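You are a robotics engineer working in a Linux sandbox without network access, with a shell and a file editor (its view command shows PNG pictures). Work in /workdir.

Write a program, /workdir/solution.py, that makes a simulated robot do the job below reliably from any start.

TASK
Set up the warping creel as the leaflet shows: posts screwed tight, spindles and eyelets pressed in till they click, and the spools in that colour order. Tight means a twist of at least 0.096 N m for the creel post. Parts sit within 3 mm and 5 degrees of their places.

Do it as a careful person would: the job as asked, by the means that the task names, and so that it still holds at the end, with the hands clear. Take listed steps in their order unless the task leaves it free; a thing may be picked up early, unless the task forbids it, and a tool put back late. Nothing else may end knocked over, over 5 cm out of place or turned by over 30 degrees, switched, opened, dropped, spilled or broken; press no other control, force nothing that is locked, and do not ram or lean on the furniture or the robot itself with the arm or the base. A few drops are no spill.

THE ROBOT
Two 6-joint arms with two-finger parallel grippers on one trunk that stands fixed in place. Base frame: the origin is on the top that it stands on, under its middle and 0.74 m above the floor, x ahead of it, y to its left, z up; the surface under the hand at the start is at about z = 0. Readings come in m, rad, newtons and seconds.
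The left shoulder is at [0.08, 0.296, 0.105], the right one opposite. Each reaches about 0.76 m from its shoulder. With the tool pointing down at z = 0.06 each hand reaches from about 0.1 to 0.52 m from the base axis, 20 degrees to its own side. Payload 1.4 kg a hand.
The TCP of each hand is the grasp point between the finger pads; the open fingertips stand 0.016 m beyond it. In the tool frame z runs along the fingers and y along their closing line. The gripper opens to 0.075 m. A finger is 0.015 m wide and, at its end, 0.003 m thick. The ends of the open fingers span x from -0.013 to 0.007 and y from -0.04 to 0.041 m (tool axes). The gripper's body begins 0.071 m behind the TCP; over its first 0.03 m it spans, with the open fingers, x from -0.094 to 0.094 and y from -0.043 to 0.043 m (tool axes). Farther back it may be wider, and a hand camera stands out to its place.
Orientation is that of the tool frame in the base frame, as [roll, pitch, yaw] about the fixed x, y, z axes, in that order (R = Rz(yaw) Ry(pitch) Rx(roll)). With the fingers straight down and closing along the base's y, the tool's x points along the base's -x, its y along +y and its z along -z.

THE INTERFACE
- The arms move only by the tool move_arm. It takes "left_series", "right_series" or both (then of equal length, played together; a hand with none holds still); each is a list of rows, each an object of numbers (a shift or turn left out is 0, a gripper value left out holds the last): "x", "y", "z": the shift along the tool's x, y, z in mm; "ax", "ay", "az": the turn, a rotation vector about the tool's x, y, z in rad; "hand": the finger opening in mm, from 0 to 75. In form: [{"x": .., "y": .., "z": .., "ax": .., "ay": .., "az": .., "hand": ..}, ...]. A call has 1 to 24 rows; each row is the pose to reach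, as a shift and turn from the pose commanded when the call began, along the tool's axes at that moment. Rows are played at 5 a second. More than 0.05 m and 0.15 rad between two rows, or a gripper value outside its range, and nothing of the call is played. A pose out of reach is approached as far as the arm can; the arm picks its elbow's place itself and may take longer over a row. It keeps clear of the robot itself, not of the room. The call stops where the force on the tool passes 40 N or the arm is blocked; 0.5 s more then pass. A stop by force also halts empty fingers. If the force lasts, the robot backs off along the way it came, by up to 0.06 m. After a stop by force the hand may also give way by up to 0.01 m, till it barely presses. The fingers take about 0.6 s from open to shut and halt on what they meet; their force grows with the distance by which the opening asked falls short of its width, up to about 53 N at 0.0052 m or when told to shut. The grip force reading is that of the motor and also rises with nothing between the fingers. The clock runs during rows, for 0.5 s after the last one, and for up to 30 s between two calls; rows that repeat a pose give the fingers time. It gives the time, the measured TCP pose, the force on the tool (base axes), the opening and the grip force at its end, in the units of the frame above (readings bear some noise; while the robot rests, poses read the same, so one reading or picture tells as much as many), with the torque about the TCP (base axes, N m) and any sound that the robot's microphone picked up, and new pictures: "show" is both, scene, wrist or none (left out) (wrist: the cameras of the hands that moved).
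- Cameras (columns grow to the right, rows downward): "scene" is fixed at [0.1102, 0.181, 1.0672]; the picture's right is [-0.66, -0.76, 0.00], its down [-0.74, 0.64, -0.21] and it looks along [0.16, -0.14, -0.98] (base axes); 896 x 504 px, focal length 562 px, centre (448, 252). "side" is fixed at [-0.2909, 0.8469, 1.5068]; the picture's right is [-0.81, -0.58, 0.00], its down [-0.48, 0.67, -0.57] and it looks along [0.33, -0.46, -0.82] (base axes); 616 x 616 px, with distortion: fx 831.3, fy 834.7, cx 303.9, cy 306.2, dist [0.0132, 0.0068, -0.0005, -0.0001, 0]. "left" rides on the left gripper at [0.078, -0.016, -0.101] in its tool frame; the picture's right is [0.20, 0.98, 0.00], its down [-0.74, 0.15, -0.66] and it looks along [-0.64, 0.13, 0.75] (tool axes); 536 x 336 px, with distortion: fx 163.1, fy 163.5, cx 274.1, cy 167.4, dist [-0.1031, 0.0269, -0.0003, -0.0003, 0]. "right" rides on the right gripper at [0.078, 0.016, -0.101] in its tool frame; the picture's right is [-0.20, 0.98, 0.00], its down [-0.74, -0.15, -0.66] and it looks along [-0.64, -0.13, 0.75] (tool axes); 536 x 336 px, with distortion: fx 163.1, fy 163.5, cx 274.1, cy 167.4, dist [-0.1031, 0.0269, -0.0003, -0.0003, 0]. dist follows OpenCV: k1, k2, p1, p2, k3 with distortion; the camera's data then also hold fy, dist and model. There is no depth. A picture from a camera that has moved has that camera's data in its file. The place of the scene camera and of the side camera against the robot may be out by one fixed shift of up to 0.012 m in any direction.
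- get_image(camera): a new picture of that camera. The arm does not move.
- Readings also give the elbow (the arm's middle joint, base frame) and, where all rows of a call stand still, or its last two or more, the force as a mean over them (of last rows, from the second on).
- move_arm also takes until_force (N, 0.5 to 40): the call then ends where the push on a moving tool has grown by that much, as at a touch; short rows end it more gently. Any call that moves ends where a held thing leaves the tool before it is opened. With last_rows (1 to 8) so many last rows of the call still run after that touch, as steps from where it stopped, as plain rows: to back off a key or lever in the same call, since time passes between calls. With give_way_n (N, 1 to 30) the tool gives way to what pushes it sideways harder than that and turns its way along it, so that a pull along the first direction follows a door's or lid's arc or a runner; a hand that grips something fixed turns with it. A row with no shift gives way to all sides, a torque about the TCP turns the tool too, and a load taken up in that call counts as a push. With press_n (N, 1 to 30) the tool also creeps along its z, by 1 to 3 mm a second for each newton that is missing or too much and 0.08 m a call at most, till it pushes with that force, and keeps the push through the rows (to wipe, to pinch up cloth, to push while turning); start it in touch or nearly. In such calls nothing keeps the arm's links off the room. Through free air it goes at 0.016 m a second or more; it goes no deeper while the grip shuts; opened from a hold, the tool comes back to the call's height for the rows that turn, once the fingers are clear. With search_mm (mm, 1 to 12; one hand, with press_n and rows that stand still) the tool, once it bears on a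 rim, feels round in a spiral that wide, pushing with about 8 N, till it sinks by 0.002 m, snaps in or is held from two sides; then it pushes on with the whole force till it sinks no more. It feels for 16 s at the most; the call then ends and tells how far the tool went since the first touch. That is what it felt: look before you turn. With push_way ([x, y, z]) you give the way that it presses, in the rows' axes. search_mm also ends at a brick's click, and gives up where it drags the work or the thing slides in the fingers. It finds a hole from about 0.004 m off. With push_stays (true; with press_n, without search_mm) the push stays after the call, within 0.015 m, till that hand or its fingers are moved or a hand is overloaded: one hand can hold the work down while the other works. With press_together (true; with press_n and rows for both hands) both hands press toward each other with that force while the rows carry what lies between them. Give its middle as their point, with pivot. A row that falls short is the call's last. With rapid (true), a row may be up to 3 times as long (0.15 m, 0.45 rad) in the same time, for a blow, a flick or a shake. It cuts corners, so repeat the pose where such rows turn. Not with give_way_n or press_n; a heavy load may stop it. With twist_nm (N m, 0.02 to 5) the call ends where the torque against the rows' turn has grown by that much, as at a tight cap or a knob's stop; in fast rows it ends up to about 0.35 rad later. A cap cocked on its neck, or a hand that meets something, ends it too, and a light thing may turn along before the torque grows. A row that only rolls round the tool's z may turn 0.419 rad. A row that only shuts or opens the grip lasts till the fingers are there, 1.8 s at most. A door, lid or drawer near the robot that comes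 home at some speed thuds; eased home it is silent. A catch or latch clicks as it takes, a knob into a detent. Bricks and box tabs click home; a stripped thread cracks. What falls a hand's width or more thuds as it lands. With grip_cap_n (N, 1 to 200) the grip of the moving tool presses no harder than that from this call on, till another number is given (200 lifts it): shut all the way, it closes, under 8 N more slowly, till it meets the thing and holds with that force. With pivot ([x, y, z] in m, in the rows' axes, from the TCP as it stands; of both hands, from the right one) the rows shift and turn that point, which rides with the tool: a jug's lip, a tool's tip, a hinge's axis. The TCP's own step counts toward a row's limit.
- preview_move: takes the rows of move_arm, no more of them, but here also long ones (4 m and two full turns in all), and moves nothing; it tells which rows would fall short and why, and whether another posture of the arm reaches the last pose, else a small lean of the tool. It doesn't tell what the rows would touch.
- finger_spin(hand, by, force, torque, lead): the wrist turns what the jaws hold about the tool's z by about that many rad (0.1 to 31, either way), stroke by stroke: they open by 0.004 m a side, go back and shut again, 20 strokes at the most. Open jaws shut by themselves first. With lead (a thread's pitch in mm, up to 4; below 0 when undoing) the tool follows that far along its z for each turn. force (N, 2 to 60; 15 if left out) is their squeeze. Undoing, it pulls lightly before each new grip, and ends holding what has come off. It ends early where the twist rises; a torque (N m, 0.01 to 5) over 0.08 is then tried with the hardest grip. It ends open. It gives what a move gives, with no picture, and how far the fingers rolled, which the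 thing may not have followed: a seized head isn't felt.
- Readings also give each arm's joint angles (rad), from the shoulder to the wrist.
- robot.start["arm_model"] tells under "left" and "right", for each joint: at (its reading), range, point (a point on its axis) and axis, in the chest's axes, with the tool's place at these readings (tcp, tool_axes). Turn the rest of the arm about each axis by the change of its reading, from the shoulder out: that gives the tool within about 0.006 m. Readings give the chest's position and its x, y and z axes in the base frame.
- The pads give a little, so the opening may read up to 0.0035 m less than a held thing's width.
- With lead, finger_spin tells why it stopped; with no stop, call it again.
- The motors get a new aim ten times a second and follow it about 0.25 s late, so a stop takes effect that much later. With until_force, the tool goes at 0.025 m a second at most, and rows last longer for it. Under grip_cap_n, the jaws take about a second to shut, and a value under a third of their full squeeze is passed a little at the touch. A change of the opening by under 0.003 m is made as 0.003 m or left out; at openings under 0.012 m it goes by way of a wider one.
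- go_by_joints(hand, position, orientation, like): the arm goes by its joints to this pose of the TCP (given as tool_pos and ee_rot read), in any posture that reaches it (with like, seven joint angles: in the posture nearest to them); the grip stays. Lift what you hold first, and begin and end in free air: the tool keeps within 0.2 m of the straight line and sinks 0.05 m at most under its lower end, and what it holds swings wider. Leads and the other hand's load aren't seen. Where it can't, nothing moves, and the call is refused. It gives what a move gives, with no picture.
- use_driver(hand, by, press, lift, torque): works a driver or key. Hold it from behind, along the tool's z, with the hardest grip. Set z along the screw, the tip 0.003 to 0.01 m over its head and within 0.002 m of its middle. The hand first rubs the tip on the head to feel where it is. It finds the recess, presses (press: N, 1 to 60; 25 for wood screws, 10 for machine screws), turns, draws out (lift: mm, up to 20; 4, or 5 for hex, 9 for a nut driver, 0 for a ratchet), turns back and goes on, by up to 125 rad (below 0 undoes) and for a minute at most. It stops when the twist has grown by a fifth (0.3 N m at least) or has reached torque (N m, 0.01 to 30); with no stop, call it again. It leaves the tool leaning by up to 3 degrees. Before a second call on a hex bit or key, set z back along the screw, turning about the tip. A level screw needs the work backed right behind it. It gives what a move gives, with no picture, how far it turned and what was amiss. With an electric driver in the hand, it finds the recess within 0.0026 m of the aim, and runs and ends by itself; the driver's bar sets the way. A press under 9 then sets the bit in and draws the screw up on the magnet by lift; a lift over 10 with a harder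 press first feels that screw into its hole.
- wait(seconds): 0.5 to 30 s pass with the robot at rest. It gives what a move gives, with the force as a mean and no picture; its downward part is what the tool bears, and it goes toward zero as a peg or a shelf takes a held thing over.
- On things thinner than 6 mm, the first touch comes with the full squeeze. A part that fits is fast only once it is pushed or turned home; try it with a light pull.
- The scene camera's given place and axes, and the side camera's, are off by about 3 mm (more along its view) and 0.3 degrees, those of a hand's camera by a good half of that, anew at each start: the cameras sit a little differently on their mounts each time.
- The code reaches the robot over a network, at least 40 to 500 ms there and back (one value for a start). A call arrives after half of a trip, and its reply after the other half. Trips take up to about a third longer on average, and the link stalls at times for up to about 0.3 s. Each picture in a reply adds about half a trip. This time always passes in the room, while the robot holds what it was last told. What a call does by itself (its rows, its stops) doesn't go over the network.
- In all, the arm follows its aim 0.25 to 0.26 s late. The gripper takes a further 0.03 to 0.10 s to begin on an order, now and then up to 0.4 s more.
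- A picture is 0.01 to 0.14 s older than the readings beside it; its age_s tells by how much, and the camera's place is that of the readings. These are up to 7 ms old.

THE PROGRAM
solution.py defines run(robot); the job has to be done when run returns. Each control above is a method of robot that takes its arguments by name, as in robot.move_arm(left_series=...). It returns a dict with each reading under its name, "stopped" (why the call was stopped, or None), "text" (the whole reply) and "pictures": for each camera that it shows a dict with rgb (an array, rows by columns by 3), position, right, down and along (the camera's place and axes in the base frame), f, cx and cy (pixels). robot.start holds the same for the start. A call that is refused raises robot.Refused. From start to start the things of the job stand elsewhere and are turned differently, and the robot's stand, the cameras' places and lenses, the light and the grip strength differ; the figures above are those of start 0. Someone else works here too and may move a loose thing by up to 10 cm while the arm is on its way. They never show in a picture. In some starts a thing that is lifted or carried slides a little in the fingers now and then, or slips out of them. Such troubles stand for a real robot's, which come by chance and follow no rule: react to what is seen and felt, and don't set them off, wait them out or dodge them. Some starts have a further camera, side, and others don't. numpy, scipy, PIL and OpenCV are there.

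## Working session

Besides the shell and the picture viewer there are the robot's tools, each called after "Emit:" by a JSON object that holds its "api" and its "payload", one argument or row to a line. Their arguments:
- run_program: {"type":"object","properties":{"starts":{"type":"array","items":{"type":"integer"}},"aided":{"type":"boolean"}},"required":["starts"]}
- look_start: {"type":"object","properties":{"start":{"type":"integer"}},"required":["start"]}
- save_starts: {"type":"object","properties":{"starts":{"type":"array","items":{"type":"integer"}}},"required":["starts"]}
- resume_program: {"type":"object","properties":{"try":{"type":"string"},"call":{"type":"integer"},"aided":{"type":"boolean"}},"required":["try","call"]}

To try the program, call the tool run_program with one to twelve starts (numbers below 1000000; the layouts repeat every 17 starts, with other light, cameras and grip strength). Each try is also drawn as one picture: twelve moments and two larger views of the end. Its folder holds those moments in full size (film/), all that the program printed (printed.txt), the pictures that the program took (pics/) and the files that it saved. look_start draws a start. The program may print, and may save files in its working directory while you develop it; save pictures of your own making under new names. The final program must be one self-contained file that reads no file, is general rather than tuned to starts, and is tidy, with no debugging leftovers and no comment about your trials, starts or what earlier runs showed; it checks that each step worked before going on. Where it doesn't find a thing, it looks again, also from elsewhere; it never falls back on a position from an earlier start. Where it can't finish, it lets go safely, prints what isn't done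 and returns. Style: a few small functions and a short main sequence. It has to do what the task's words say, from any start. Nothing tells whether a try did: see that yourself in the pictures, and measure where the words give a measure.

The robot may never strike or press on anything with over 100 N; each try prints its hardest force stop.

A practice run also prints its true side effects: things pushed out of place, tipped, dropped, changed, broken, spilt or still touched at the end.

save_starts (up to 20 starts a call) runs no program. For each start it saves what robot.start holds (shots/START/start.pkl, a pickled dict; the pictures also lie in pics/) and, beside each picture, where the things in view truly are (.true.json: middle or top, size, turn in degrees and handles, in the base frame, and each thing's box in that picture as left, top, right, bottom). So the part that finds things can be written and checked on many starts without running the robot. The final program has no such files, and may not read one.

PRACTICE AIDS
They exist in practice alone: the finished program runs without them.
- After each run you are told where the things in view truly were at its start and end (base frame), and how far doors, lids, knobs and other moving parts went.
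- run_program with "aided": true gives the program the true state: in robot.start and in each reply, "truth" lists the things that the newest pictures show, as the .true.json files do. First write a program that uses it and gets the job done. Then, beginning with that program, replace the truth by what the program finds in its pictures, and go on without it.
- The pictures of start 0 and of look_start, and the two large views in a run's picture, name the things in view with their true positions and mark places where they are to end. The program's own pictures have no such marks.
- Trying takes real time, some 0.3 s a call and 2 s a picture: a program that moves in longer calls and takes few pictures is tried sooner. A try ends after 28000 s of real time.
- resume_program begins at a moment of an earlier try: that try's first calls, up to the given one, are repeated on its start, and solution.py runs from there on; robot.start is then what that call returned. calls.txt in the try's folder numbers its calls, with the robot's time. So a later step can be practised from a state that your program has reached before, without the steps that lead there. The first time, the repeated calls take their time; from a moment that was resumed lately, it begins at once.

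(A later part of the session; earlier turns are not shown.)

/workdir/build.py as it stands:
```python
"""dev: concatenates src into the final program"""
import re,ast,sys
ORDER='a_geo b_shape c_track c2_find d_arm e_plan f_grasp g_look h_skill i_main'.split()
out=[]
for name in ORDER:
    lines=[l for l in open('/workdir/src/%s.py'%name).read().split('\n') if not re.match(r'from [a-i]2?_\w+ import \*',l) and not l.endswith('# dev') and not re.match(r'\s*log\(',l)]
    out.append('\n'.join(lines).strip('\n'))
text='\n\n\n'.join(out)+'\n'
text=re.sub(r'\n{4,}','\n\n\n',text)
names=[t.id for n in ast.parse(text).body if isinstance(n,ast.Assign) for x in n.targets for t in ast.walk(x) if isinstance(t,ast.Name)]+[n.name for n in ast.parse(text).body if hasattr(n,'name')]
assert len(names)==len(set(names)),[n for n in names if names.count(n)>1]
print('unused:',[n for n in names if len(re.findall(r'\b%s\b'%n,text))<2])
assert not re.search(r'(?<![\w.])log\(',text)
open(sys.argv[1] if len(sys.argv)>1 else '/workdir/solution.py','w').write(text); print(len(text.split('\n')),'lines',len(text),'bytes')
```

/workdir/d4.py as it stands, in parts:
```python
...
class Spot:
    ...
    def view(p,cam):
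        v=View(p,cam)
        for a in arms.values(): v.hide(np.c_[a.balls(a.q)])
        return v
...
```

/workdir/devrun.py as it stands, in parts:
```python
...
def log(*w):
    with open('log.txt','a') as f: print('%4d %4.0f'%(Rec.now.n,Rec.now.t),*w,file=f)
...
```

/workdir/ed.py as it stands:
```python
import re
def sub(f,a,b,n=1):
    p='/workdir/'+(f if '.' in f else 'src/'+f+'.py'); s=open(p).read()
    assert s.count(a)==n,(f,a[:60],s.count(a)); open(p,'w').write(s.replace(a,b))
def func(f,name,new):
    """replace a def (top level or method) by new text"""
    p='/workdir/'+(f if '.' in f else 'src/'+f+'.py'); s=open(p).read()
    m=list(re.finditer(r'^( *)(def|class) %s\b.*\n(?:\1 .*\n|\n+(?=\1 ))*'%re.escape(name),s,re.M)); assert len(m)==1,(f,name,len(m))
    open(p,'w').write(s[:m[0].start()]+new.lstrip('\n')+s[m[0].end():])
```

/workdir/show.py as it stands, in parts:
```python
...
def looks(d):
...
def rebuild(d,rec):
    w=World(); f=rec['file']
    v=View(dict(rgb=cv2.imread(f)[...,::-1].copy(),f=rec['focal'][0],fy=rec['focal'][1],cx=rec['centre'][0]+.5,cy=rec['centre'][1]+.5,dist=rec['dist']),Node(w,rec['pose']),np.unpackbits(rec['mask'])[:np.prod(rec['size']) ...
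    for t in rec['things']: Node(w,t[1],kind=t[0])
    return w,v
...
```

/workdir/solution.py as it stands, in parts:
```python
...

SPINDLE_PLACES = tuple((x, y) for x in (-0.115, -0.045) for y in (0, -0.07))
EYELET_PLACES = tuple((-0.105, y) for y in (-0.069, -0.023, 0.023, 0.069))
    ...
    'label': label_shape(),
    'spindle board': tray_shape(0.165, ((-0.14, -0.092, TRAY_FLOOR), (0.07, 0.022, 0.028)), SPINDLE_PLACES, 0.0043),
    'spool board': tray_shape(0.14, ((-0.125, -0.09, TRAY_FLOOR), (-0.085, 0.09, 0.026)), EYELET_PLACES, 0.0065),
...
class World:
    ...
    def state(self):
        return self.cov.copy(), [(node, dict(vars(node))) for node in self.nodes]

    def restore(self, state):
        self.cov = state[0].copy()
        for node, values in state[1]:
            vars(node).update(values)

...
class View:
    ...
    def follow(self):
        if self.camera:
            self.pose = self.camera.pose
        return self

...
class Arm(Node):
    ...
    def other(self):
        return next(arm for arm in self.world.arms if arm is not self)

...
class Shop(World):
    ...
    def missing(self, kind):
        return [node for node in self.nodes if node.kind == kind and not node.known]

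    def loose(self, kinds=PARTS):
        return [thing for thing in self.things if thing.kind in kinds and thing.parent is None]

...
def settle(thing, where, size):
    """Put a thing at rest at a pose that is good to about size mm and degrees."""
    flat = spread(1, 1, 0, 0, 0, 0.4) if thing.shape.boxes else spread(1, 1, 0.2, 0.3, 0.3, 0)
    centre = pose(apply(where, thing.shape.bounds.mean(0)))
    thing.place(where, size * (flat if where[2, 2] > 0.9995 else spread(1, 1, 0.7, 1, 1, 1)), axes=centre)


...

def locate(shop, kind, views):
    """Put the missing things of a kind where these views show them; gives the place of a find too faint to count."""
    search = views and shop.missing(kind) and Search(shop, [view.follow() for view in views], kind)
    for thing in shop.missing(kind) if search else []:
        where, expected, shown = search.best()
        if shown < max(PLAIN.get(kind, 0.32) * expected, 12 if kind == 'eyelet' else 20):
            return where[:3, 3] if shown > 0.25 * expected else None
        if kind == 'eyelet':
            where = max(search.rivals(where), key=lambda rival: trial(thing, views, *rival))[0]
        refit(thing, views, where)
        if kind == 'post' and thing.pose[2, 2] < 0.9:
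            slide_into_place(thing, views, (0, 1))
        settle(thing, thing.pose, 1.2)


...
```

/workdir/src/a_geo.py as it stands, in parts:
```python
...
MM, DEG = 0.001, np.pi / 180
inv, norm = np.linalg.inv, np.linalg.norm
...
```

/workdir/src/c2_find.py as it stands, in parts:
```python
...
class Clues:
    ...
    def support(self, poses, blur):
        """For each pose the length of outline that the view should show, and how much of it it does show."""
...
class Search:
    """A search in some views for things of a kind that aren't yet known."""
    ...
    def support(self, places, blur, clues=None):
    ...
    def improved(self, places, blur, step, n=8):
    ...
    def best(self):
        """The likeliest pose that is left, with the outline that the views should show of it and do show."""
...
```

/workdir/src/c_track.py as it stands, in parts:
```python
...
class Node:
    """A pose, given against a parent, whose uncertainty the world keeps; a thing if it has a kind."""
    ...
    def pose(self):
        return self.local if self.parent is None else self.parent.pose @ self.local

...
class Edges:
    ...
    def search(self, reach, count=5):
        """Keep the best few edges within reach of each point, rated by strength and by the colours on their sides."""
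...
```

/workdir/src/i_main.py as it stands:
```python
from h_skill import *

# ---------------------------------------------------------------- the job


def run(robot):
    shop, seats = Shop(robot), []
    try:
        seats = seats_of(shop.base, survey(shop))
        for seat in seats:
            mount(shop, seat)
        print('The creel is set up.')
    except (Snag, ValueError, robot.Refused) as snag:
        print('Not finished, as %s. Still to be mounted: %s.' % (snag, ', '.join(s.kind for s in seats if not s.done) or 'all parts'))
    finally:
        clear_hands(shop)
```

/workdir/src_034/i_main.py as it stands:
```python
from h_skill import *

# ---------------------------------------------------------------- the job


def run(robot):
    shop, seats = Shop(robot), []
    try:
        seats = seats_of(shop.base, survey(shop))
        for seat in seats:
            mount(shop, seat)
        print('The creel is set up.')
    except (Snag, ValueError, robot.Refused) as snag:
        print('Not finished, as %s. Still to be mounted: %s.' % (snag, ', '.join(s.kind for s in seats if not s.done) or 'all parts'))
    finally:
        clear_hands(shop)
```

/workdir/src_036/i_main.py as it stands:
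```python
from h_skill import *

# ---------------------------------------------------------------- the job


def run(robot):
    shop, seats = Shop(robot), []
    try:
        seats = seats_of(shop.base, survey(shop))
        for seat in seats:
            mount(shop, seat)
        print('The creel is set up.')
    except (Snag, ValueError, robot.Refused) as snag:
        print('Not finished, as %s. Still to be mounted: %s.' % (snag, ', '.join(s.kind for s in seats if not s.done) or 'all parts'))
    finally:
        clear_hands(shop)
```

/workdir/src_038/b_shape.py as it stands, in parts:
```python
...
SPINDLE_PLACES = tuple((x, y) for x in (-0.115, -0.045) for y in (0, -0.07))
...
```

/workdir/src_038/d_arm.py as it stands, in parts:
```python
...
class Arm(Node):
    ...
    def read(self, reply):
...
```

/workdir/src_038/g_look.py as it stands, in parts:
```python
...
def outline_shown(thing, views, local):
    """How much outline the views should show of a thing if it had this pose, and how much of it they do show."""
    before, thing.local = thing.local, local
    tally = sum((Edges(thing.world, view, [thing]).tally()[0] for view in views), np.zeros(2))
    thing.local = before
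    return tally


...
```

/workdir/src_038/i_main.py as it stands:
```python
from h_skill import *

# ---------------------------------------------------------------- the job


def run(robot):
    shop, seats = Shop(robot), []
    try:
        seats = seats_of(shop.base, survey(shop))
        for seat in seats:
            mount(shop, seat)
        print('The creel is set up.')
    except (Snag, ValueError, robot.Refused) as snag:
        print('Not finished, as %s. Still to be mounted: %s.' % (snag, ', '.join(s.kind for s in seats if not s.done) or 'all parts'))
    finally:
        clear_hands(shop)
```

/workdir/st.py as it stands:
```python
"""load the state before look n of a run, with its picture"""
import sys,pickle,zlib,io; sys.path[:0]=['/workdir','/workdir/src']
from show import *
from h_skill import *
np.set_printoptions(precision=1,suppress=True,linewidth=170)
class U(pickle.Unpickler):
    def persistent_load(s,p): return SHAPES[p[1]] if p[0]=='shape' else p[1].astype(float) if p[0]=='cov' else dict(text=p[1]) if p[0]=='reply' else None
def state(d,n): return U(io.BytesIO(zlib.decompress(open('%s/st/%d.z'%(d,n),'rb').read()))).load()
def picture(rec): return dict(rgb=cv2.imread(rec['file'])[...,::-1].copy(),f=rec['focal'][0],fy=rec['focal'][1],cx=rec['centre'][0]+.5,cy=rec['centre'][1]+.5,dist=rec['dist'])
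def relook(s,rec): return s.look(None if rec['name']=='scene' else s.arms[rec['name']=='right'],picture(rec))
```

```bash
cd /workdir; cat src/a_geo.py | sed -n 55,118p; sed -n 130,348p src/c_track.py; cat show.py | head -30
```

```text
    return np.vstack([np.column_stack([np.cross(y, z), y, z, origin]), [0, 0, 0, 1]])


def twist(m):
    """Shift and rotation vector of a pose."""
    return np.r_[m[:3, 3], Rotation.from_matrix(m[:3, :3]).as_rotvec()]


def apply(m, points):
    return np.asarray(points, float) @ np.swapaxes(m[..., :3, :3], -1, -2) + (m[..., None, :3, 3] if m.ndim > 2 else m[:3, 3])


def about_z(angles):
    return pose((0, 0, 0), Z * np.asarray(angles)[..., None])


def heading(angle):
    return np.stack([np.cos(angle), np.sin(angle), np.zeros_like(angle)], -1)


SHOULDER = {'left': np.array([0.06, 0.3, 0.105]), 'right': np.array([0.06, -0.3, 0.105])}
AXES = np.array([Z, Y, Y, Y, -Z, X])
LINKS = np.array([[0, 0, 0], [0.02, 0, 0], [0, 0, 0.264], [0.245, 0, 0.06], [0.074, 0, 0], [0, 0, 0]])
TOOL = frame([0.1663, 0, -0.044], -Z, X)
LOW = np.array([-2.5, -1.536, -1.536, -1.536, -1.536, -2.059])
HIGH = np.array([2.5, 2.059, 1.45, 1.536, 1.536, 2.059])


def link_frames(q, side):
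    """Frames of the six links and of the tool at joint angles q (..., 6)."""
    q = np.asarray(q, float)
    m, out = pose(SHOULDER[side]), []
    for i in range(6):
        m = m @ pose(LINKS[i], q[..., i, None] * AXES[i])
        out.append(m)
    return out + [m @ TOOL]


def forward(q, side):
    return link_frames(q, side)[-1]


def inverse(m, side):
    """Joint angles (elbow up) for tool pose(s) m; NaN where out of reach."""
    x, z = m[..., :3, 0], m[..., :3, 2]
    wrist = m[..., :3, 3] + TOOL[2, 3] * x - TOOL[0, 3] * z - SHOULDER[side]
    yaw = np.arctan2(wrist[..., 1], wrist[..., 0])
    c, s = np.cos(yaw), np.sin(yaw)
    pitch = np.arctan2(-z[..., 2], z[..., 0] * c + z[..., 1] * s)
    out = np.hypot(wrist[..., 0], wrist[..., 1]) - LINKS[1, 0] - LINKS[4, 0] * np.cos(pitch)
    up = wrist[..., 2] + LINKS[4, 0] * np.sin(pitch)
    a, b, d = norm(LINKS[2]), norm(LINKS[3]), np.hypot(out, up)
    with np.errstate(invalid='ignore'):
        shoulder = np.arctan2(out, up) - np.arccos((a * a + d * d - b * b) / (2 * a * d))
        elbow = np.arccos((d * d - a * a - b * b) / (2 * a * b)) - np.arctan2(LINKS[3, 0], LINKS[3, 2])
    top = np.stack([np.sin(pitch) * c, np.sin(pitch) * s, np.cos(pitch)], -1)
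    return np.stack([yaw, shoulder, elbow, (pitch - shoulder - elbow + np.pi) % (2 * np.pi) - np.pi,
                     np.arcsin(np.clip(z[..., 0] * s - z[..., 1] * c, -1, 1)),
                     np.arctan2(-(np.cross(top, x) * z).sum(-1), -(top * x).sum(-1))], -1)


def joint_room(q):
    """Angle left to the nearest joint limit; negative if beyond it or out of reach."""
    return np.nan_to_num(np.minimum(q - LOW, HIGH - q).min(-1), nan=-1)
        """A few steps, drawn from the present doubt, that bring most edges near those in the view."""
        edges, (values, vectors) = Edges(self, view, things), np.linalg.eigh(self.cov)
        draws = np.random.default_rng(0).normal(size=(2500, len(values))) @ (1.4 * vectors * np.sqrt(np.maximum(values, 0))).T
        offsets = draws @ edges.jacobian(edges.points()).T
        doubt = np.sqrt(np.square(offsets).mean()) if offsets.size else 0
        if doubt < 2.5:
            return []
        edges.search(int(min(3 * doubt, 45)), 8)
        merit = np.array([edges.match(row, 0.3 * doubt)[1] @ edges.share for row in offsets])
        steps = []
        for _ in range(4):
            steps.append(draws[merit.argmax()])
            merit[np.square(offsets - offsets[merit.argmax()]).mean(1) < (0.4 * doubt) ** 2] = 0
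        return steps

    def attempt(self, view, things):
        """The tally of the best fit that some first steps lead to, and the state that it would leave."""
        before, steps, tries = self.state(), self.first_steps(view, things), []
        for step in [np.zeros(len(self.cov))] + steps:
            tries.append((self.descend(view, things, step, (6, 3, 1.5, 0.7) if steps else (3, 1.5, 0.7)), self.state()))
            self.restore(before)
        view.follow()
        return max(tries, key=lambda one: one[0].sum(0) @ [-0.2, 1])

    def fit(self, view, things, suspect=None):
        """Bring the model into line with a view, if it can be; gives for each thing its outline expected and shown.

        Things that the view doesn't show where they should be are given to suspect, which may add doubt for a second try."""
        before = self.state()
        tally, after = self.attempt(view, things)
        astray = tally @ [-0.3, 1] < -2
        if suspect and any([suspect(thing) for thing in itertools.compress(things, astray)]):
            second = self.attempt(view, things)
            if (second[0] - tally).sum(0) @ [-0.2, 1] > 5 and (second[0][astray] @ [-0.35, 1]).max() > 4.5:
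                log('   rescued', [(t.kind, a, b) for t, a, b in zip(things, tally, second[0]) if a @ [-0.3, 1] < -2])
                tally, after = second
        view.fitted = np.maximum(tally @ [-0.3, 1], -2).sum() > 3
        self.restore(after if view.fitted else before)
        view.follow()
        return dict(zip(things, tally))


class View:
    """One picture, taken by the camera at a node."""

    def __init__(self, picture, camera, mask=None):
        self.rgb, self.camera = picture['rgb'], camera
        self.log = np.log(self.rgb.astype(np.float32) + 12)
        self.focal = np.array([picture['f'], picture.get('fy', picture['f'])])
        self.centre = np.array([picture['cx'], picture['cy']]) - 0.5
        self.dist = np.array(picture.get('dist', np.zeros(5)), float)
        self.mask = np.zeros(self.rgb.shape[:2], np.uint8) if mask is None else mask
        self.pose, self.fitted = camera.pose, False

    def follow(self):
        if self.camera:
            self.pose = self.camera.pose
        return self

    @cached_property
    def cast(self):
        """The colour of the light, judged by the green table."""
        green = self.log[..., 1] > np.maximum(self.log[..., 0], self.log[..., 2]) + 0.03
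        green = cv2.erode((green & (self.mask == 0)).astype(np.uint8), np.ones((9, 9))) > 0
        return np.median(self.log[green], 0) - LEVELS[COLOUR['table']] if green.sum() > 200 else np.zeros(3, np.float32)

    def balanced(self):
        return cv2.GaussianBlur(self.log, (0, 0), 0.8) - self.cast

    def glare(self):
        """How nearly each pixel is washed out, from 0 to 1."""
        palest = cv2.GaussianBlur(self.rgb.min(2).astype(np.float32), (0, 0), 0.8)
        return np.clip((palest - max(np.percentile(palest, 99.9), 230)) / 25 + 1.3, 0, 1)

    def paling(self):
        """The least share of its tint that a strong colour keeps in the light on each pixel."""
        return np.interp(self.rgb.max(2), [160, 255], [0.75, 0.4]).astype(np.float32)

    def table(self):
        """The pixels that show bare table."""
        like = norm(chroma(self.balanced()) - TINTS[COLOUR['table']], axis=2) < 0.1
        return cv2.erode((like & (self.mask == 0)).astype(np.uint8), np.ones((3, 3)))

    def hide(self, balls):
        """Mask what these balls cover."""
        size = balls[:, 3] / norm(balls[:, :3] - self.pose[:3, 3], axis=1) * self.focal[0] * 1.05 + 2.5
        for pixel, radius in zip(self.project(balls[:, :3]), size):
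            if np.abs(pixel).max() < 2000:
                cv2.circle(self.mask, tuple(np.rint(pixel).astype(int)), int(radius + 0.5), 1, -1)

    def project(self, points):
        local = (points - self.pose[:3, 3]) @ self.pose[:3, :3]
        depth = np.maximum(local[..., 2], 0.25 * norm(local, axis=-1) + 1e-9)
        x, y = local[..., 0] / depth, local[..., 1] / depth
        k1, k2, p1, p2, k3 = self.dist
        r = x * x + y * y
        gain = 1 + r * (k1 + r * (k2 + r * k3))
        pixels = np.stack([x * gain + 2 * p1 * x * y + p2 * (r + 2 * x * x),
                           y * gain + p1 * (r + 2 * y * y) + 2 * p2 * x * y], -1) * self.focal + self.centre
        return np.where((local[..., 2] < depth)[..., None], -1e4, pixels)

    def rays(self, pixels):
        flat = ((pixels - self.centre) / self.focal).reshape(-1, 2)
        if flat.size:
            flat = cv2.undistortPointsIter(flat[:, None], np.eye(3), self.dist, None, None, (cv2.TERM_CRITERIA_COUNT, 25, 0))[:, 0]
        return unit(np.c_[flat, np.ones(len(flat))]) @ self.pose[:3, :3].T

    def sample(self, image, pixels, mode=cv2.INTER_LINEAR):
        out = np.zeros(pixels.shape[:-1] + image.shape[2:], image.dtype)
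        if out.size:
            maps = pixels.astype(np.float32).reshape(len(pixels), -1, 2)
            out.flat = cv2.remap(image, maps[..., 0], maps[..., 1], mode, borderMode=cv2.BORDER_REPLICATE)
        return out

    def shows(self, pixels, border=3):
        size = np.array(self.rgb.shape[1::-1])
        inside = ((pixels >= border) & (pixels < size - border)).all(-1)
        column, row = np.moveaxis(np.clip(np.rint(pixels), 0, size - 1).astype(int), -1, 0)
        return inside & (self.mask[row, column] == 0)


def chroma(log):
    """The part of a log colour that shade doesn't change."""
    return log - log.mean(-1, keepdims=True)


LEVELS = np.log(np.array(list(PALETTE.values()), np.float32) + 12)
TINTS = chroma(LEVELS)


class Edges:
    """The edge points of some things that a view should show, and the edges that it does show near them."""

    def __init__(self, world, view, things):
        self.world, self.view, self.things = world, view, things
        eye, rows, owner = view.pose[:3, 3], [], []
        for i, thing in enumerate(things):
            m = thing.pose
            local = thing.shape.edges_from(apply(inv(m), eye))
            ways = [way @ m[:3, :3].T for way in (local[:, 3:6], np.cross(local[:, 3:6], Z))]
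            rows.append(np.hstack([local[:, :3], apply(m, local[:, :3]), *ways, local[:, 12:]]))
            owner += [i] * len(local)
        rows, owner = np.vstack(rows), np.array(owner, int)
        pixels = view.project(rows[:, 3:6])
        along = view.project(rows[:, 3:6] + MM * rows[:, 6:9]) - pixels
        keep = view.shows(pixels) & (norm(along, axis=1) > 0.08) & (norm(along, axis=1) < 9)
        sight = rows[keep, 3:6] - eye
        keep[keep] = world.cast(eye, unit(sight), 0.4 * MM)[0] > norm(sight, axis=1) - 0.2 * MM
        self.local, self.owner, self.pixels = rows[keep, :3], owner[keep], pixels[keep]
        self.normal = unit(along[keep]) @ [[0, 1], [-1, 0]]
        self.mark = rows[keep, 12].astype(int)
        self.outward = np.sign(((view.project(rows[keep, 3:6] + MM * rows[keep, 9:12]) - self.pixels) * self.normal).sum(1))
        spacing = np.array([thing.shape.spacing for thing in things])[self.owner]
        self.length = norm(along[keep], axis=1) * spacing / MM
        self.share = np.clip(self.length / 6, 0.15, 1)

    def points(self):
        out = np.zeros_like(self.local)
        for i, thing in enumerate(self.things):
            out[self.owner == i] = apply(thing.pose, self.local[self.owner == i])
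        return out

    def offsets(self, points):
        """How far across its edge each point now lies from where the search began, in pixels."""
        return ((self.view.project(points) - self.pixels) * self.normal).sum(1)

    def jacobian(self, points):
        slope = np.stack([self.offsets(points + 1e-5 * axis) for axis in (X, Y, Z)], 1)
        slope = (slope - self.offsets(points)[:, None]) / 1e-5
        rows = -self.world.jacobian(self.view.camera, points, slope)
        for i, thing in enumerate(self.things):
            mine = self.owner == i
            rows[mine] += self.world.jacobian(thing, points[mine], slope[mine])
        return rows

    def search(self, reach, count=5):
        """Keep the best few edges within reach of each point, rated by strength and by the colours on their sides."""
        view, steps = self.view, np.arange(-reach - 2.5, reach + 2.6, 0.5)
        line = self.pixels[:, None] + steps[:, None] * self.normal[:, None]
        along = (self.normal @ [[0, 1], [-1, 0]])[:, None]
        profile = sum(view.sample(view.log, line + k * along) for k in (-0.8, 0, 0.8)) / 3
        value = np.exp(profile)
        strength = norm((value[:, 6:-4] - value[:, 4:-6]), axis=2)
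        change = (profile[:, 8:-2] + profile[:, 10:] - profile[:, 2:-8] - profile[:, :-10]) / 2
        contrast = norm(profile[:, 7:-3] - profile[:, 3:-7], axis=2)
        rating = contrast ** 2 / (contrast ** 2 + 0.13 ** 2) * self.colour_match(change) * view.shows(line[:, 5:-5], 1)
        before, peak, after = strength[:, :-2], strength[:, 1:-1], strength[:, 2:]
        rating = np.where((peak > before) & (peak >= after), rating[:, 1:-1], 0)
        place = steps[6:-6] + 0.25 * (after - before) / np.maximum(2 * peak - before - after, 1e-6)
        best = np.argsort(-rating, 1)[:, :count]
        self.found, self.rating = np.take_along_axis(place, best, 1), np.take_along_axis(rating, best, 1)
        return self

    def colour_match(self, change):
        eye = self.view.pose[:3, 3]
        sides = [self.world.cast(eye, self.view.rays(self.pixels + k * self.normal))[1] for k in (-1.2, 1.2)]
        for side, sign in zip(sides, (-1, 1)):
            inner = (self.mark >= 0) & (self.outward == -sign)
            side[inner] = self.mark[inner]
        wanted = TINTS[sides[1]] - TINTS[sides[0]]
        miss = norm(chroma(change) - wanted[:, None], axis=2) / (0.13 + 0.45 * norm(wanted, axis=1))[:, None]
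        match = np.exp(-0.5 * miss ** 2)
        match[(sides[0] == COLOUR['unknown']) | (sides[1] == COLOUR['unknown'])] = 0.6
        hole = self.mark == COLOUR['hole']
        match[hole] = np.clip(change[hole].mean(2) * self.outward[hole, None] / 0.3, 0, 1)
        self.share = self.share * np.where((sides[0] == sides[1]) & ~hole, 0.5, 1)
        return match

    def match(self, offsets, width):
        """For each point the miss to its likeliest edge, and how far that edge is to be trusted."""
        miss = self.found - offsets[:, None]
        trust = self.rating / (1 + (miss / np.reshape(width, (-1, 1))) ** 2) ** 2
        best = trust.argmax(1)[:, None]
        return np.take_along_axis(miss, best, 1)[:, 0], np.take_along_axis(trust, best, 1)[:, 0]

    def tally(self):
        """For each thing the length of outline that the view should show, and how much of it it does show."""
        trust = self.search(3).match(np.zeros(len(self.pixels)), 1.0)[1]
        return np.stack([np.bincount(self.owner, self.share * part, len(self.things)) for part in (1, trust)], 1)
"""show.py RUN call... [-z kind] : overlays of recorded looks"""
import sys,glob,pickle; sys.path[:0]=['/workdir','/workdir/src']
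from c_track import *
from vis import overlay
from mont import mont
def looks(d):
    out=[]
    with open(d+'/looks.pkl','rb') as f:
        while True:
            try: out.append(pickle.load(f))
            except EOFError: break
    fs=sorted((f for f in glob.glob(d+'/pics/*.png') if not f.split('/')[-1].startswith('000')),key=lambda f:int(f.split('/')[-1].split('_')[0]))
    real=[r for r in out if r['n']>0]
    for r,f in zip(real[::-1],fs[::-1]): r['file']=f
    for r in out: r.setdefault('file',d+'/pics/000_scene.png')
    return out
def rundir(r): return glob.glob('/workdir/runs/%s*'%r)[0] if '_' not in r else glob.glob('/workdir/runs/%s_start%s'%tuple(r.split('_')))[0]
def rebuild(d,rec):
    w=World(); f=rec['file']
    v=View(dict(rgb=cv2.imread(f)[...,::-1].copy(),f=rec['focal'][0],fy=rec['focal'][1],cx=rec['centre'][0]+.5,cy=rec['centre'][1]+.5,dist=rec['dist']),Node(w,rec['pose']),np.unpackbits(rec['mask'])[:np.prod(rec['size'])].reshape(rec['size']))
    for t in rec['things']: Node(w,t[1],kind=t[0])
    return w,v
if __name__=='__main__':
    a=sys.argv[1:]; opt={}
    for k in('-z','-k','-c','-r','-w'):
        if k in a: i=a.index(k); opt[k]=a[i+1]; del a[i:i+2]
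    d=rundir(a[0]); L=looks(d); want=[]
    for x in a[1:]:
        lo,hi=(x.split('-')*2)[:2] if '-' in x else (x,x); want+=[r for r in L if int(lo)<=r['n']<=int(hi)]
    ims=[]
```

```bash
cd /workdir; cat > b7.py <<'EOF'
"""survey-end bench: hypothesis test for spindles standing in the tray's holes"""
import sys,os,re; os.environ['OMP_NUM_THREADS']='1'
from st import *
import devrun, a_geo
out=[]; a_geo.log.out=lambda *w: out.append(w)
def load(d):
    shop,seats=devrun.load(d+'/cks.pkl'); n=int(re.search(r'(\d+) +\d+ CHECKPOINT s',open(d+'/log.txt').read()).group(1))
    views=[]
    for r in looks(d):
        if r['n']<=n and (r['fitted'] or r['name']=='scene'):
            v=rebuild(d,r)[1]; v.camera=None
            if r['name']=='scene': v.pose=shop.scene.pose
            views.append(v)
    return shop,views
if __name__=='__main__':
  for d in sorted(glob.glob('runs/03[46]_*')):
    shop,views=load(d); views=views[:8]
    sp=[t for t in shop.nodes if t.kind=='spindle']
    for t in sp: t.known=False
    line=d[5:]+' %d'%len(views)
    S=Search(shop,views,'spindle')
    for x,y in SPINDLE_PLACES:
        where=shop['spindle board'].pose@pose((x,y,0.028))
        e,s=outline_shown(sp[0],views,where)
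        sp[0].known=True; e2,s2=outline_shown(sp[0],views,where); sp[0].known=False
        pl=np.array([[*where[:2,3],0,0,0,0,1]]); 
        for blur,step in ((1.5,1.5),(.7,1),(.7,.5)): pl=S.improved(pl,blur,step*MM)
        e3,s3=S.support(pl,0.7)[:,0]
        line+=' | %3.0f %.2f  %3.0f %.2f'%(e2,s2/(e2+1e-9),e3,s3/(e3+1e-9))
    print(line,flush=True)
EOF
python b7.py
```

```text
Traceback (most recent call last):
  File "/workdir/b7.py", line 21, in <module>
    S=Search(shop,views,'spindle')
  File "/workdir/src/c2_find.py", line 193, in __init__
    self.plain = np.clip(clutter_gap(world, self.ground) / world.berth, 0.15, 1) * ~barred(world)
                                                           ^^^^^^^^^^^
AttributeError: 'Shop' object has no attribute 'berth'
```

```bash
cd /workdir; sed -i "s/    views=\[\]$/    views=[]; shop.berth=BERTH/" b7.py; python b7.py
```

```text
034_start73 8 |  91 0.11   97 0.00 |  66 0.10   69 0.02 |  89 0.11   98 0.01 |  89 0.07   96 0.00
034_start74 8 | 101 0.14   82 0.02 |  72 0.11   43 0.00 | 136 0.13   89 -0.00 | 113 0.08  137 0.00
034_start75 6 |  35 0.09   33 0.03 |  34 0.10   26 0.00 |  47 0.09   45 0.01 |  38 0.10   38 0.00
034_start76 6 |  75 0.10   93 0.03 |  71 0.09   82 0.02 |  73 0.50   90 0.38 |  75 0.09   99 0.03
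034_start77 8 |  67 0.10   80 0.03 |  74 0.08  104 0.04 |  50 0.08   72 0.03 |  82 0.06  114 0.01
034_start78 7 |  62 0.11   74 0.01 |  40 0.12   38 0.01 |  60 0.11   68 0.00 |  82 0.07   87 0.01
034_start79 7 |  64 0.10   72 0.02 |  70 0.11   87 0.02 |  63 0.14   45 0.00 |  55 0.08   57 0.00
034_start80 8 |  90 0.14   85 0.00 |  87 0.12   94 0.02 | 104 0.12   69 -0.00 |  98 0.11  119 0.01
034_start82 8 | 109 0.10  123 0.01 |  97 0.10   56 0.01 | 110 0.10  124 0.00 | 100 0.08  116 0.01
034_start83 7 |  77 0.09   63 -0.01 |  67 0.09   86 0.01 |  81 0.10   91 0.02 |  76 0.08  101 -0.00
036_start84 8 |  50 0.04   40 0.06 |  90 0.06   88 0.00 |  98 0.07   78 -0.00 |  89 0.07  121 -0.00
036_start85 8 |  66 0.08   56 0.01 |  88 0.08   70 0.01 |  71 0.08   90 0.01 |  64 0.04   55 -0.00
036_start86 6 |  22 0.07   24 -0.00 |  31 0.09   35 0.06 |  31 0.06   42 0.04 |  34 0.05   50 -0.01
036_start87 8 |  36 0.13   18 -0.01 |  59 0.10   40 0.01 |  62 0.08   80 0.00 |  85 0.10  114 0.02
036_start89 7 |  31 0.08   38 0.02 |  41 0.06   36 0.00 |  74 0.46   78 0.35 |  55 0.10   67 0.03
036_start90 8 |  58 0.12   51 0.05 |  31 0.07   33 0.04 |  91 0.11  106 0.01 |  87 0.06  117 -0.01
036_start91 8 |  84 0.12   88 0.02 |  59 0.06   58 0.00 |  88 0.11   86 -0.00 |  82 0.07   94 0.01
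036_start92 6 |  47 0.11   47 0.03 |  51 0.07   61 0.01 |  54 0.09   59 0.01 |  44 0.05   41 0.01
036_start93 8 |  80 0.09   66 0.02 | 100 0.08  119 0.02 |  81 0.48   87 0.43 | 103 0.10  112 0.03
036_start94 8 |  55 0.06   55 0.01 |  81 0.08   80 0.03 |  59 0.09   69 0.01 |  56 0.06   70 0.01
036_start95 8 |  82 0.09   76 0.00 |  38 0.10   40 0.02 |  85 0.10   87 -0.00 |  80 0.06   80 0.00
036_start96 8 |  73 0.11   80 0.01 |  83 0.08   90 0.03 |  83 0.09   91 -0.00 |  83 0.08  104 0.00
```

```bash
cd /workdir; cat > b8.py <<'EOF'
import sys,os,re; os.environ['OMP_NUM_THREADS']='1'
from st import *
for d in sorted(glob.glob('runs/03[46]_*')):
    log=open(d+'/log.txt').read(); ns=sorted({int(n) for n in re.findall(r'^ *(\d+) +\d+ +locate spindle \[',log,re.M)})[1:]
    L=looks(d); best=[]
    for n in ns:
        recs=[r for r in L if r['n']<=n and r['fitted']][-2:]
        w,_=rebuild(d,recs[-1]); views=[rebuild(d,r)[1] for r in recs]
        for v in views: v.camera=None
        board=[t for t in w.things if t.kind=='spindle board'][0]
        for t in w.things:
            if t.kind=='spindle' and norm(t.pose[:2,3]-board.pose[:2,3])<0.2: t.known=False
        sp=Node(w,np.eye(4),kind='spindle')
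        for i,(x,y) in enumerate(SPINDLE_PLACES):
            e,s=outline_shown(sp,views,board.pose@pose((x,y,.028)))
            if e>8: best.append((round(s/e,2),round(e),i,n))
    print(d[5:],sorted(best)[::-1][:6],flush=True)
EOF
python b8.py | sed 's/np.float64//g'
```

```text
034_start73 [((0.07), 62, 0, 276), ((0.07), 45, 1, 325), ((0.06), 105, 3, 230), ((0.06), 93, 0, 230), ((0.06), 51, 3, 325), ((0.05), 85, 1, 276)]
034_start74 [((0.16), 40, 2, 470), ((0.16), 16, 2, 430), ((0.15), 9, 3, 256), ((0.13), 17, 0, 430), ((0.12), 69, 1, 302), ((0.1), 33, 2, 389)]
034_start75 [((0.1), 28, 2, 443), ((0.09), 82, 1, 234), ((0.09), 47, 3, 263), ((0.07), 96, 0, 382), ((0.06), 92, 3, 234), ((0.06), 55, 3, 247)]
034_start76 [((0.53), 68, 2, 311), ((0.48), 18, 2, 398), ((0.46), 53, 2, 460), ((0.46), 47, 2, 256), ((0.45), 31, 2, 441), ((0.45), 27, 2, 443)]
034_start77 [((0.1), 56, 1, 351), ((0.09), 43, 3, 262), ((0.09), 39, 3, 254), ((0.07), 51, 1, 254), ((0.07), 47, 2, 307), ((0.07), 33, 3, 307)]
034_start78 [((0.14), 58, 2, 384), ((0.11), 43, 1, 384), ((0.11), 29, 3, 367), ((0.11), 17, 3, 260), ((0.1), 33, 3, 384), ((0.08), 68, 1, 305)]
034_start79 [((0.14), 33, 2, 262), ((0.13), 51, 0, 311), ((0.13), 41, 2, 419), ((0.13), 17, 2, 411), ((0.11), 49, 1, 262), ((0.11), 45, 0, 415)]
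034_start80 [((0.1), 61, 1, 304), ((0.08), 81, 3, 358), ((0.06), 90, 0, 221), ((0.06), 88, 0, 358), ((0.06), 74, 2, 358), ((0.06), 71, 1, 221)]
034_start82 [((0.11), 20, 2, 328), ((0.1), 30, 3, 328), ((0.1), 11, 0, 345), ((0.09), 44, 0, 328), ((0.08), 100, 3, 456), ((0.07), 97, 2, 456)]
034_start83 [((0.17), 39, 0, 414), ((0.13), 38, 0, 410), ((0.12), 37, 3, 414), ((0.11), 44, 2, 410), ((0.11), 37, 2, 414), ((0.11), 19, 1, 315)]
036_start84 [((0.09), 72, 3, 342), ((0.09), 45, 2, 283), ((0.09), 44, 3, 404), ((0.08), 41, 3, 283), ((0.06), 55, 1, 283), ((0.05), 84, 2, 233)]
036_start85 [((0.14), 50, 2, 550), ((0.13), 14, 3, 374), ((0.1), 29, 0, 550), ((0.1), 20, 0, 265), ((0.09), 26, 1, 374), ((0.08), 31, 2, 343)]
036_start86 [((0.12), 57, 2, 220), ((0.08), 91, 2, 273), ((0.08), 80, 3, 369), ((0.08), 40, 0, 220), ((0.07), 98, 3, 273), ((0.07), 70, 0, 273)]
036_start87 [((0.13), 39, 3, 263), ((0.13), 29, 1, 339), ((0.11), 30, 0, 339), ((0.1), 80, 3, 452), ((0.1), 33, 3, 339), ((0.09), 59, 0, 403)]
036_start89 [((0.47), 50, 2, 413), ((0.46), 47, 2, 368), ((0.4), 41, 2, 364), ((0.4), 26, 2, 360), ((0.37), 51, 2, 251), ((0.34), 18, 2, 125)]
036_start90 [((0.11), 18, 0, 332), ((0.1), 35, 1, 225), ((0.1), 17, 2, 332), ((0.08), 78, 3, 287), ((0.08), 44, 3, 125), ((0.08), 31, 2, 225)]
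036_start91 [((0.19), 30, 2, 418), ((0.14), 26, 2, 324), ((0.13), 34, 1, 324), ((0.12), 61, 0, 418), ((0.11), 37, 0, 131), ((0.11), 28, 0, 484)]
036_start92 [((0.1), 45, 3, 412), ((0.1), 44, 1, 228), ((0.1), 30, 1, 246), ((0.09), 74, 3, 363), ((0.09), 50, 3, 228), ((0.07), 83, 3, 320)]
036_start93 [((0.55), 104, 2, 306), ((0.45), 45, 2, 247), ((0.38), 41, 2, 463), ((0.34), 37, 2, 372), ((0.31), 106, 2, 354), ((0.16), 55, 1, 354)]
036_start94 [((0.11), 41, 3, 257), ((0.09), 33, 3, 303), ((0.08), 43, 1, 257), ((0.07), 37, 0, 303), ((0.07), 18, 3, 349), ((0.05), 67, 0, 257)]
036_start95 [((0.09), 12, 2, 507), ((0.08), 65, 1, 359), ((0.08), 64, 3, 236), ((0.08), 54, 1, 488), ((0.08), 13, 1, 507), ((0.07), 86, 2, 236)]
036_start96 [((0.12), 43, 0, 251), ((0.1), 16, 0, 428), ((0.08), 15, 2, 428), ((0.07), 78, 3, 297), ((0.07), 66, 2, 436), ((0.07), 66, 0, 436)]
```

```bash
cd /workdir; python - <<'EOF'
from ed import *
sub('b_shape',"SPINDLE_PLACES = tuple((x, y) for x in (-0.115, -0.045) for y in (0, -0.07))","SPINDLE_PLACES, BLOCK_TOP = tuple((x, y) for x in (-0.115, -0.045) for y in (0, -0.07)), 0.028")
sub('b_shape',"(0.07, 0.022, 0.028)), SPINDLE_PLACES","(0.07, 0.022, BLOCK_TOP)), SPINDLE_PLACES")
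sub('g_look','''def locate(shop, kind, views):
    """Put the missing things of a kind where these views show them; gives the place of a find too faint to count."""
    search = views and shop.missing(kind) and Search(shop, [view.follow() for view in views], kind)
''','''def find_standing(shop, views):
    """Put a missing spindle into each hole of the tray in which the views show one standing."""
    for place in SPINDLE_PLACES:
        where = shop['spindle board'].pose @ pose((*place, BLOCK_TOP))
        if shop.missing('spindle') and all(norm((other.pose - where)[:3, 3]) > 0.01 for other in shop.loose(['spindle'])):
            thing, before = shop.missing('spindle')[0], shop.state()
            settle(thing, where, 1.2)
            expected, shown = outline_shown(thing, views, where)
            log('   standing', place, '%.0f %.2f' % (shown, shown / (expected + 1e-9)))
            if shown < max(0.28 * expected, 10):
                shop.restore(before)


def locate(shop, kind, views):
    """Put the missing things of a kind where these views show them; gives the place of a find too faint to count."""
    views = [view.follow() for view in views]
    if kind == 'spindle':
        find_standing(shop, views)
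    search = views and shop.missing(kind) and Search(shop, views, kind)
''')
EOF
cat > b9.py <<'EOF'
from b7 import *
for d in ['runs/034_start76','runs/036_start89','runs/036_start91']:
    shop,views=load(d)
    for t in shop.nodes:
        if t.kind=='spindle': t.known=False
    out.clear(); locate(shop,'spindle',views); print(d,*out,sep='\n'); print([(t.pose[:3,3]/MM,t.pose[2,2]) for t in shop.loose(['spindle'])])
    locate(shop,'spindle',[])
    t=shop.loose(['spindle'])[-1]; t.known=False; out.clear(); locate(shop,'spindle',[]); locate(shop,'spindle',views); print(*out,sep='\n')
EOF
python b9.py && python build.py && cp solution.py built_043.py && rm -rf src_043 && cp -r src src_043
```

```text
runs/034_start76
('   standing', (-0.115, 0), '8 0.10')
('   standing', (-0.115, -0.07), '6 0.09')
('   standing', (-0.045, 0), '37 0.50')
('   standing', (-0.045, -0.07), '7 0.09')
('   locate', 'spindle', array([160.9, 301.7,  13.9]), array([ 0.6, -0.8,  0.1]), '99 0.72')
('   locate', 'spindle', array([372.4, 233.8,  14.4]), array([-1. , -0.1, -0.1]), '93 0.71')
('   locate', 'spindle', array([394.9, 506.2,  19.4]), array([ 0.9, -0.4, -0. ]), '56 0.66')
[(array([317.6, 361.4,  28. ]), np.float64(0.9999999999999974)), (array([160.2, 301.2,  14.3]), np.float64(0.08563946715132253)), (array([372.2, 234.1,  14.5]), np.float64(-0.0939549415781601)), (array([395.3, 506.1,  18.9]), np.float64(-0.0163302626454823))]
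('   standing', (-0.115, 0), '0 0.00')
('   standing', (-0.115, -0.07), '0 0.00')
('   standing', (-0.045, -0.07), '0 0.00')
('   standing', (-0.115, 0), '8 0.10')
('   standing', (-0.115, -0.07), '6 0.09')
('   standing', (-0.045, -0.07), '7 0.09')
('   locate', 'spindle', array([398.5, 507.1,  13.9]), array([ 0.9, -0.5,  0.1]), '53 0.66')
runs/036_start89
('   standing', (-0.115, 0), '2 0.08')
('   standing', (-0.115, -0.07), '2 0.06')
('   standing', (-0.045, 0), '34 0.46')
('   standing', (-0.045, -0.07), '6 0.10')
('   locate', 'spindle', array([390. , 437.3,  22.5]), array([ 0.8,  0.5, -0.1]), '26 0.48')
('   locate', 'spindle', array([145.4, 369.9,  23.7]), array([0., 1., 0.]), '25 0.43')
('   locate', 'spindle', array([298.5, 551.1,  27.2]), array([-0.8,  0.6, -0.1]), '25 0.43')
[(array([254.1, 459.9,  28. ]), np.float64(0.9999999999999983)), (array([390. , 437.3,  22.5]), np.float64(-0.11900959668134983)), (array([144.9, 369.6,  24.1]), np.float64(0.015386917363741003)), (array([298.1, 550.6,  27. ]), np.float64(-0.14117252965057764))]
('   standing', (-0.115, 0), '0 0.00')
('   standing', (-0.115, -0.07), '0 0.00')
('   standing', (-0.045, -0.07), '0 0.00')
('   standing', (-0.115, 0), '2 0.08')
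('   standing', (-0.115, -0.07), '2 0.06')
('   standing', (-0.045, -0.07), '6 0.10')
('   locate', 'spindle', array([305.7, 550.8,  24.1]), array([-0.8,  0.6, -0.2]), '25 0.42')
runs/036_start91
('   standing', (-0.115, 0), '10 0.12')
('   standing', (-0.115, -0.07), '4 0.06')
('   standing', (-0.045, 0), '9 0.11')
('   standing', (-0.045, -0.07), '6 0.07')
('   locate', 'spindle', array([182.3, 533.4,  14.4]), array([ 1. , -0.2, -0.1]), '86 0.66')
('   locate', 'spindle', array([170.5, 622.2,  14. ]), array([0.5, 0.9, 0. ]), '66 0.59')
('   locate', 'spindle', array([412.6, 515.3,  20. ]), array([ 0.9,  0.5, -0.1]), '58 0.46')
('   locate', 'spindle', array([228.9, 747.7,  22. ]), array([ 1. , -0.1,  0.1]), '28 0.32')
[(array([182.2, 533.5,  14.5]), np.float64(-0.08570213214700122)), (array([170.8, 621.5,  14.3]), np.float64(0.04441715440811669)), (array([412.5, 516.2,  19.7]), np.float64(-0.0457964840200999))]
('   standing', (-0.115, 0), '0 0.00')
('   standing', (-0.115, -0.07), '0 0.00')
('   standing', (-0.045, 0), '0 0.00')
('   standing', (-0.045, -0.07), '0 0.00')
('   standing', (-0.115, 0), '10 0.12')
('   standing', (-0.115, -0.07), '4 0.06')
('   standing', (-0.045, 0), '9 0.11')
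('   standing', (-0.045, -0.07), '6 0.07')
('   locate', 'spindle', array([416.4, 517.8,  13.6]), array([0.9, 0.4, 0.3]), '61 0.44')
('   locate', 'spindle', array([244.3, 748. ,  23.1]), array([ 1. , -0.1,  0.1]), '29 0.32')
unused: []
2372 lines 122809 bytes
```

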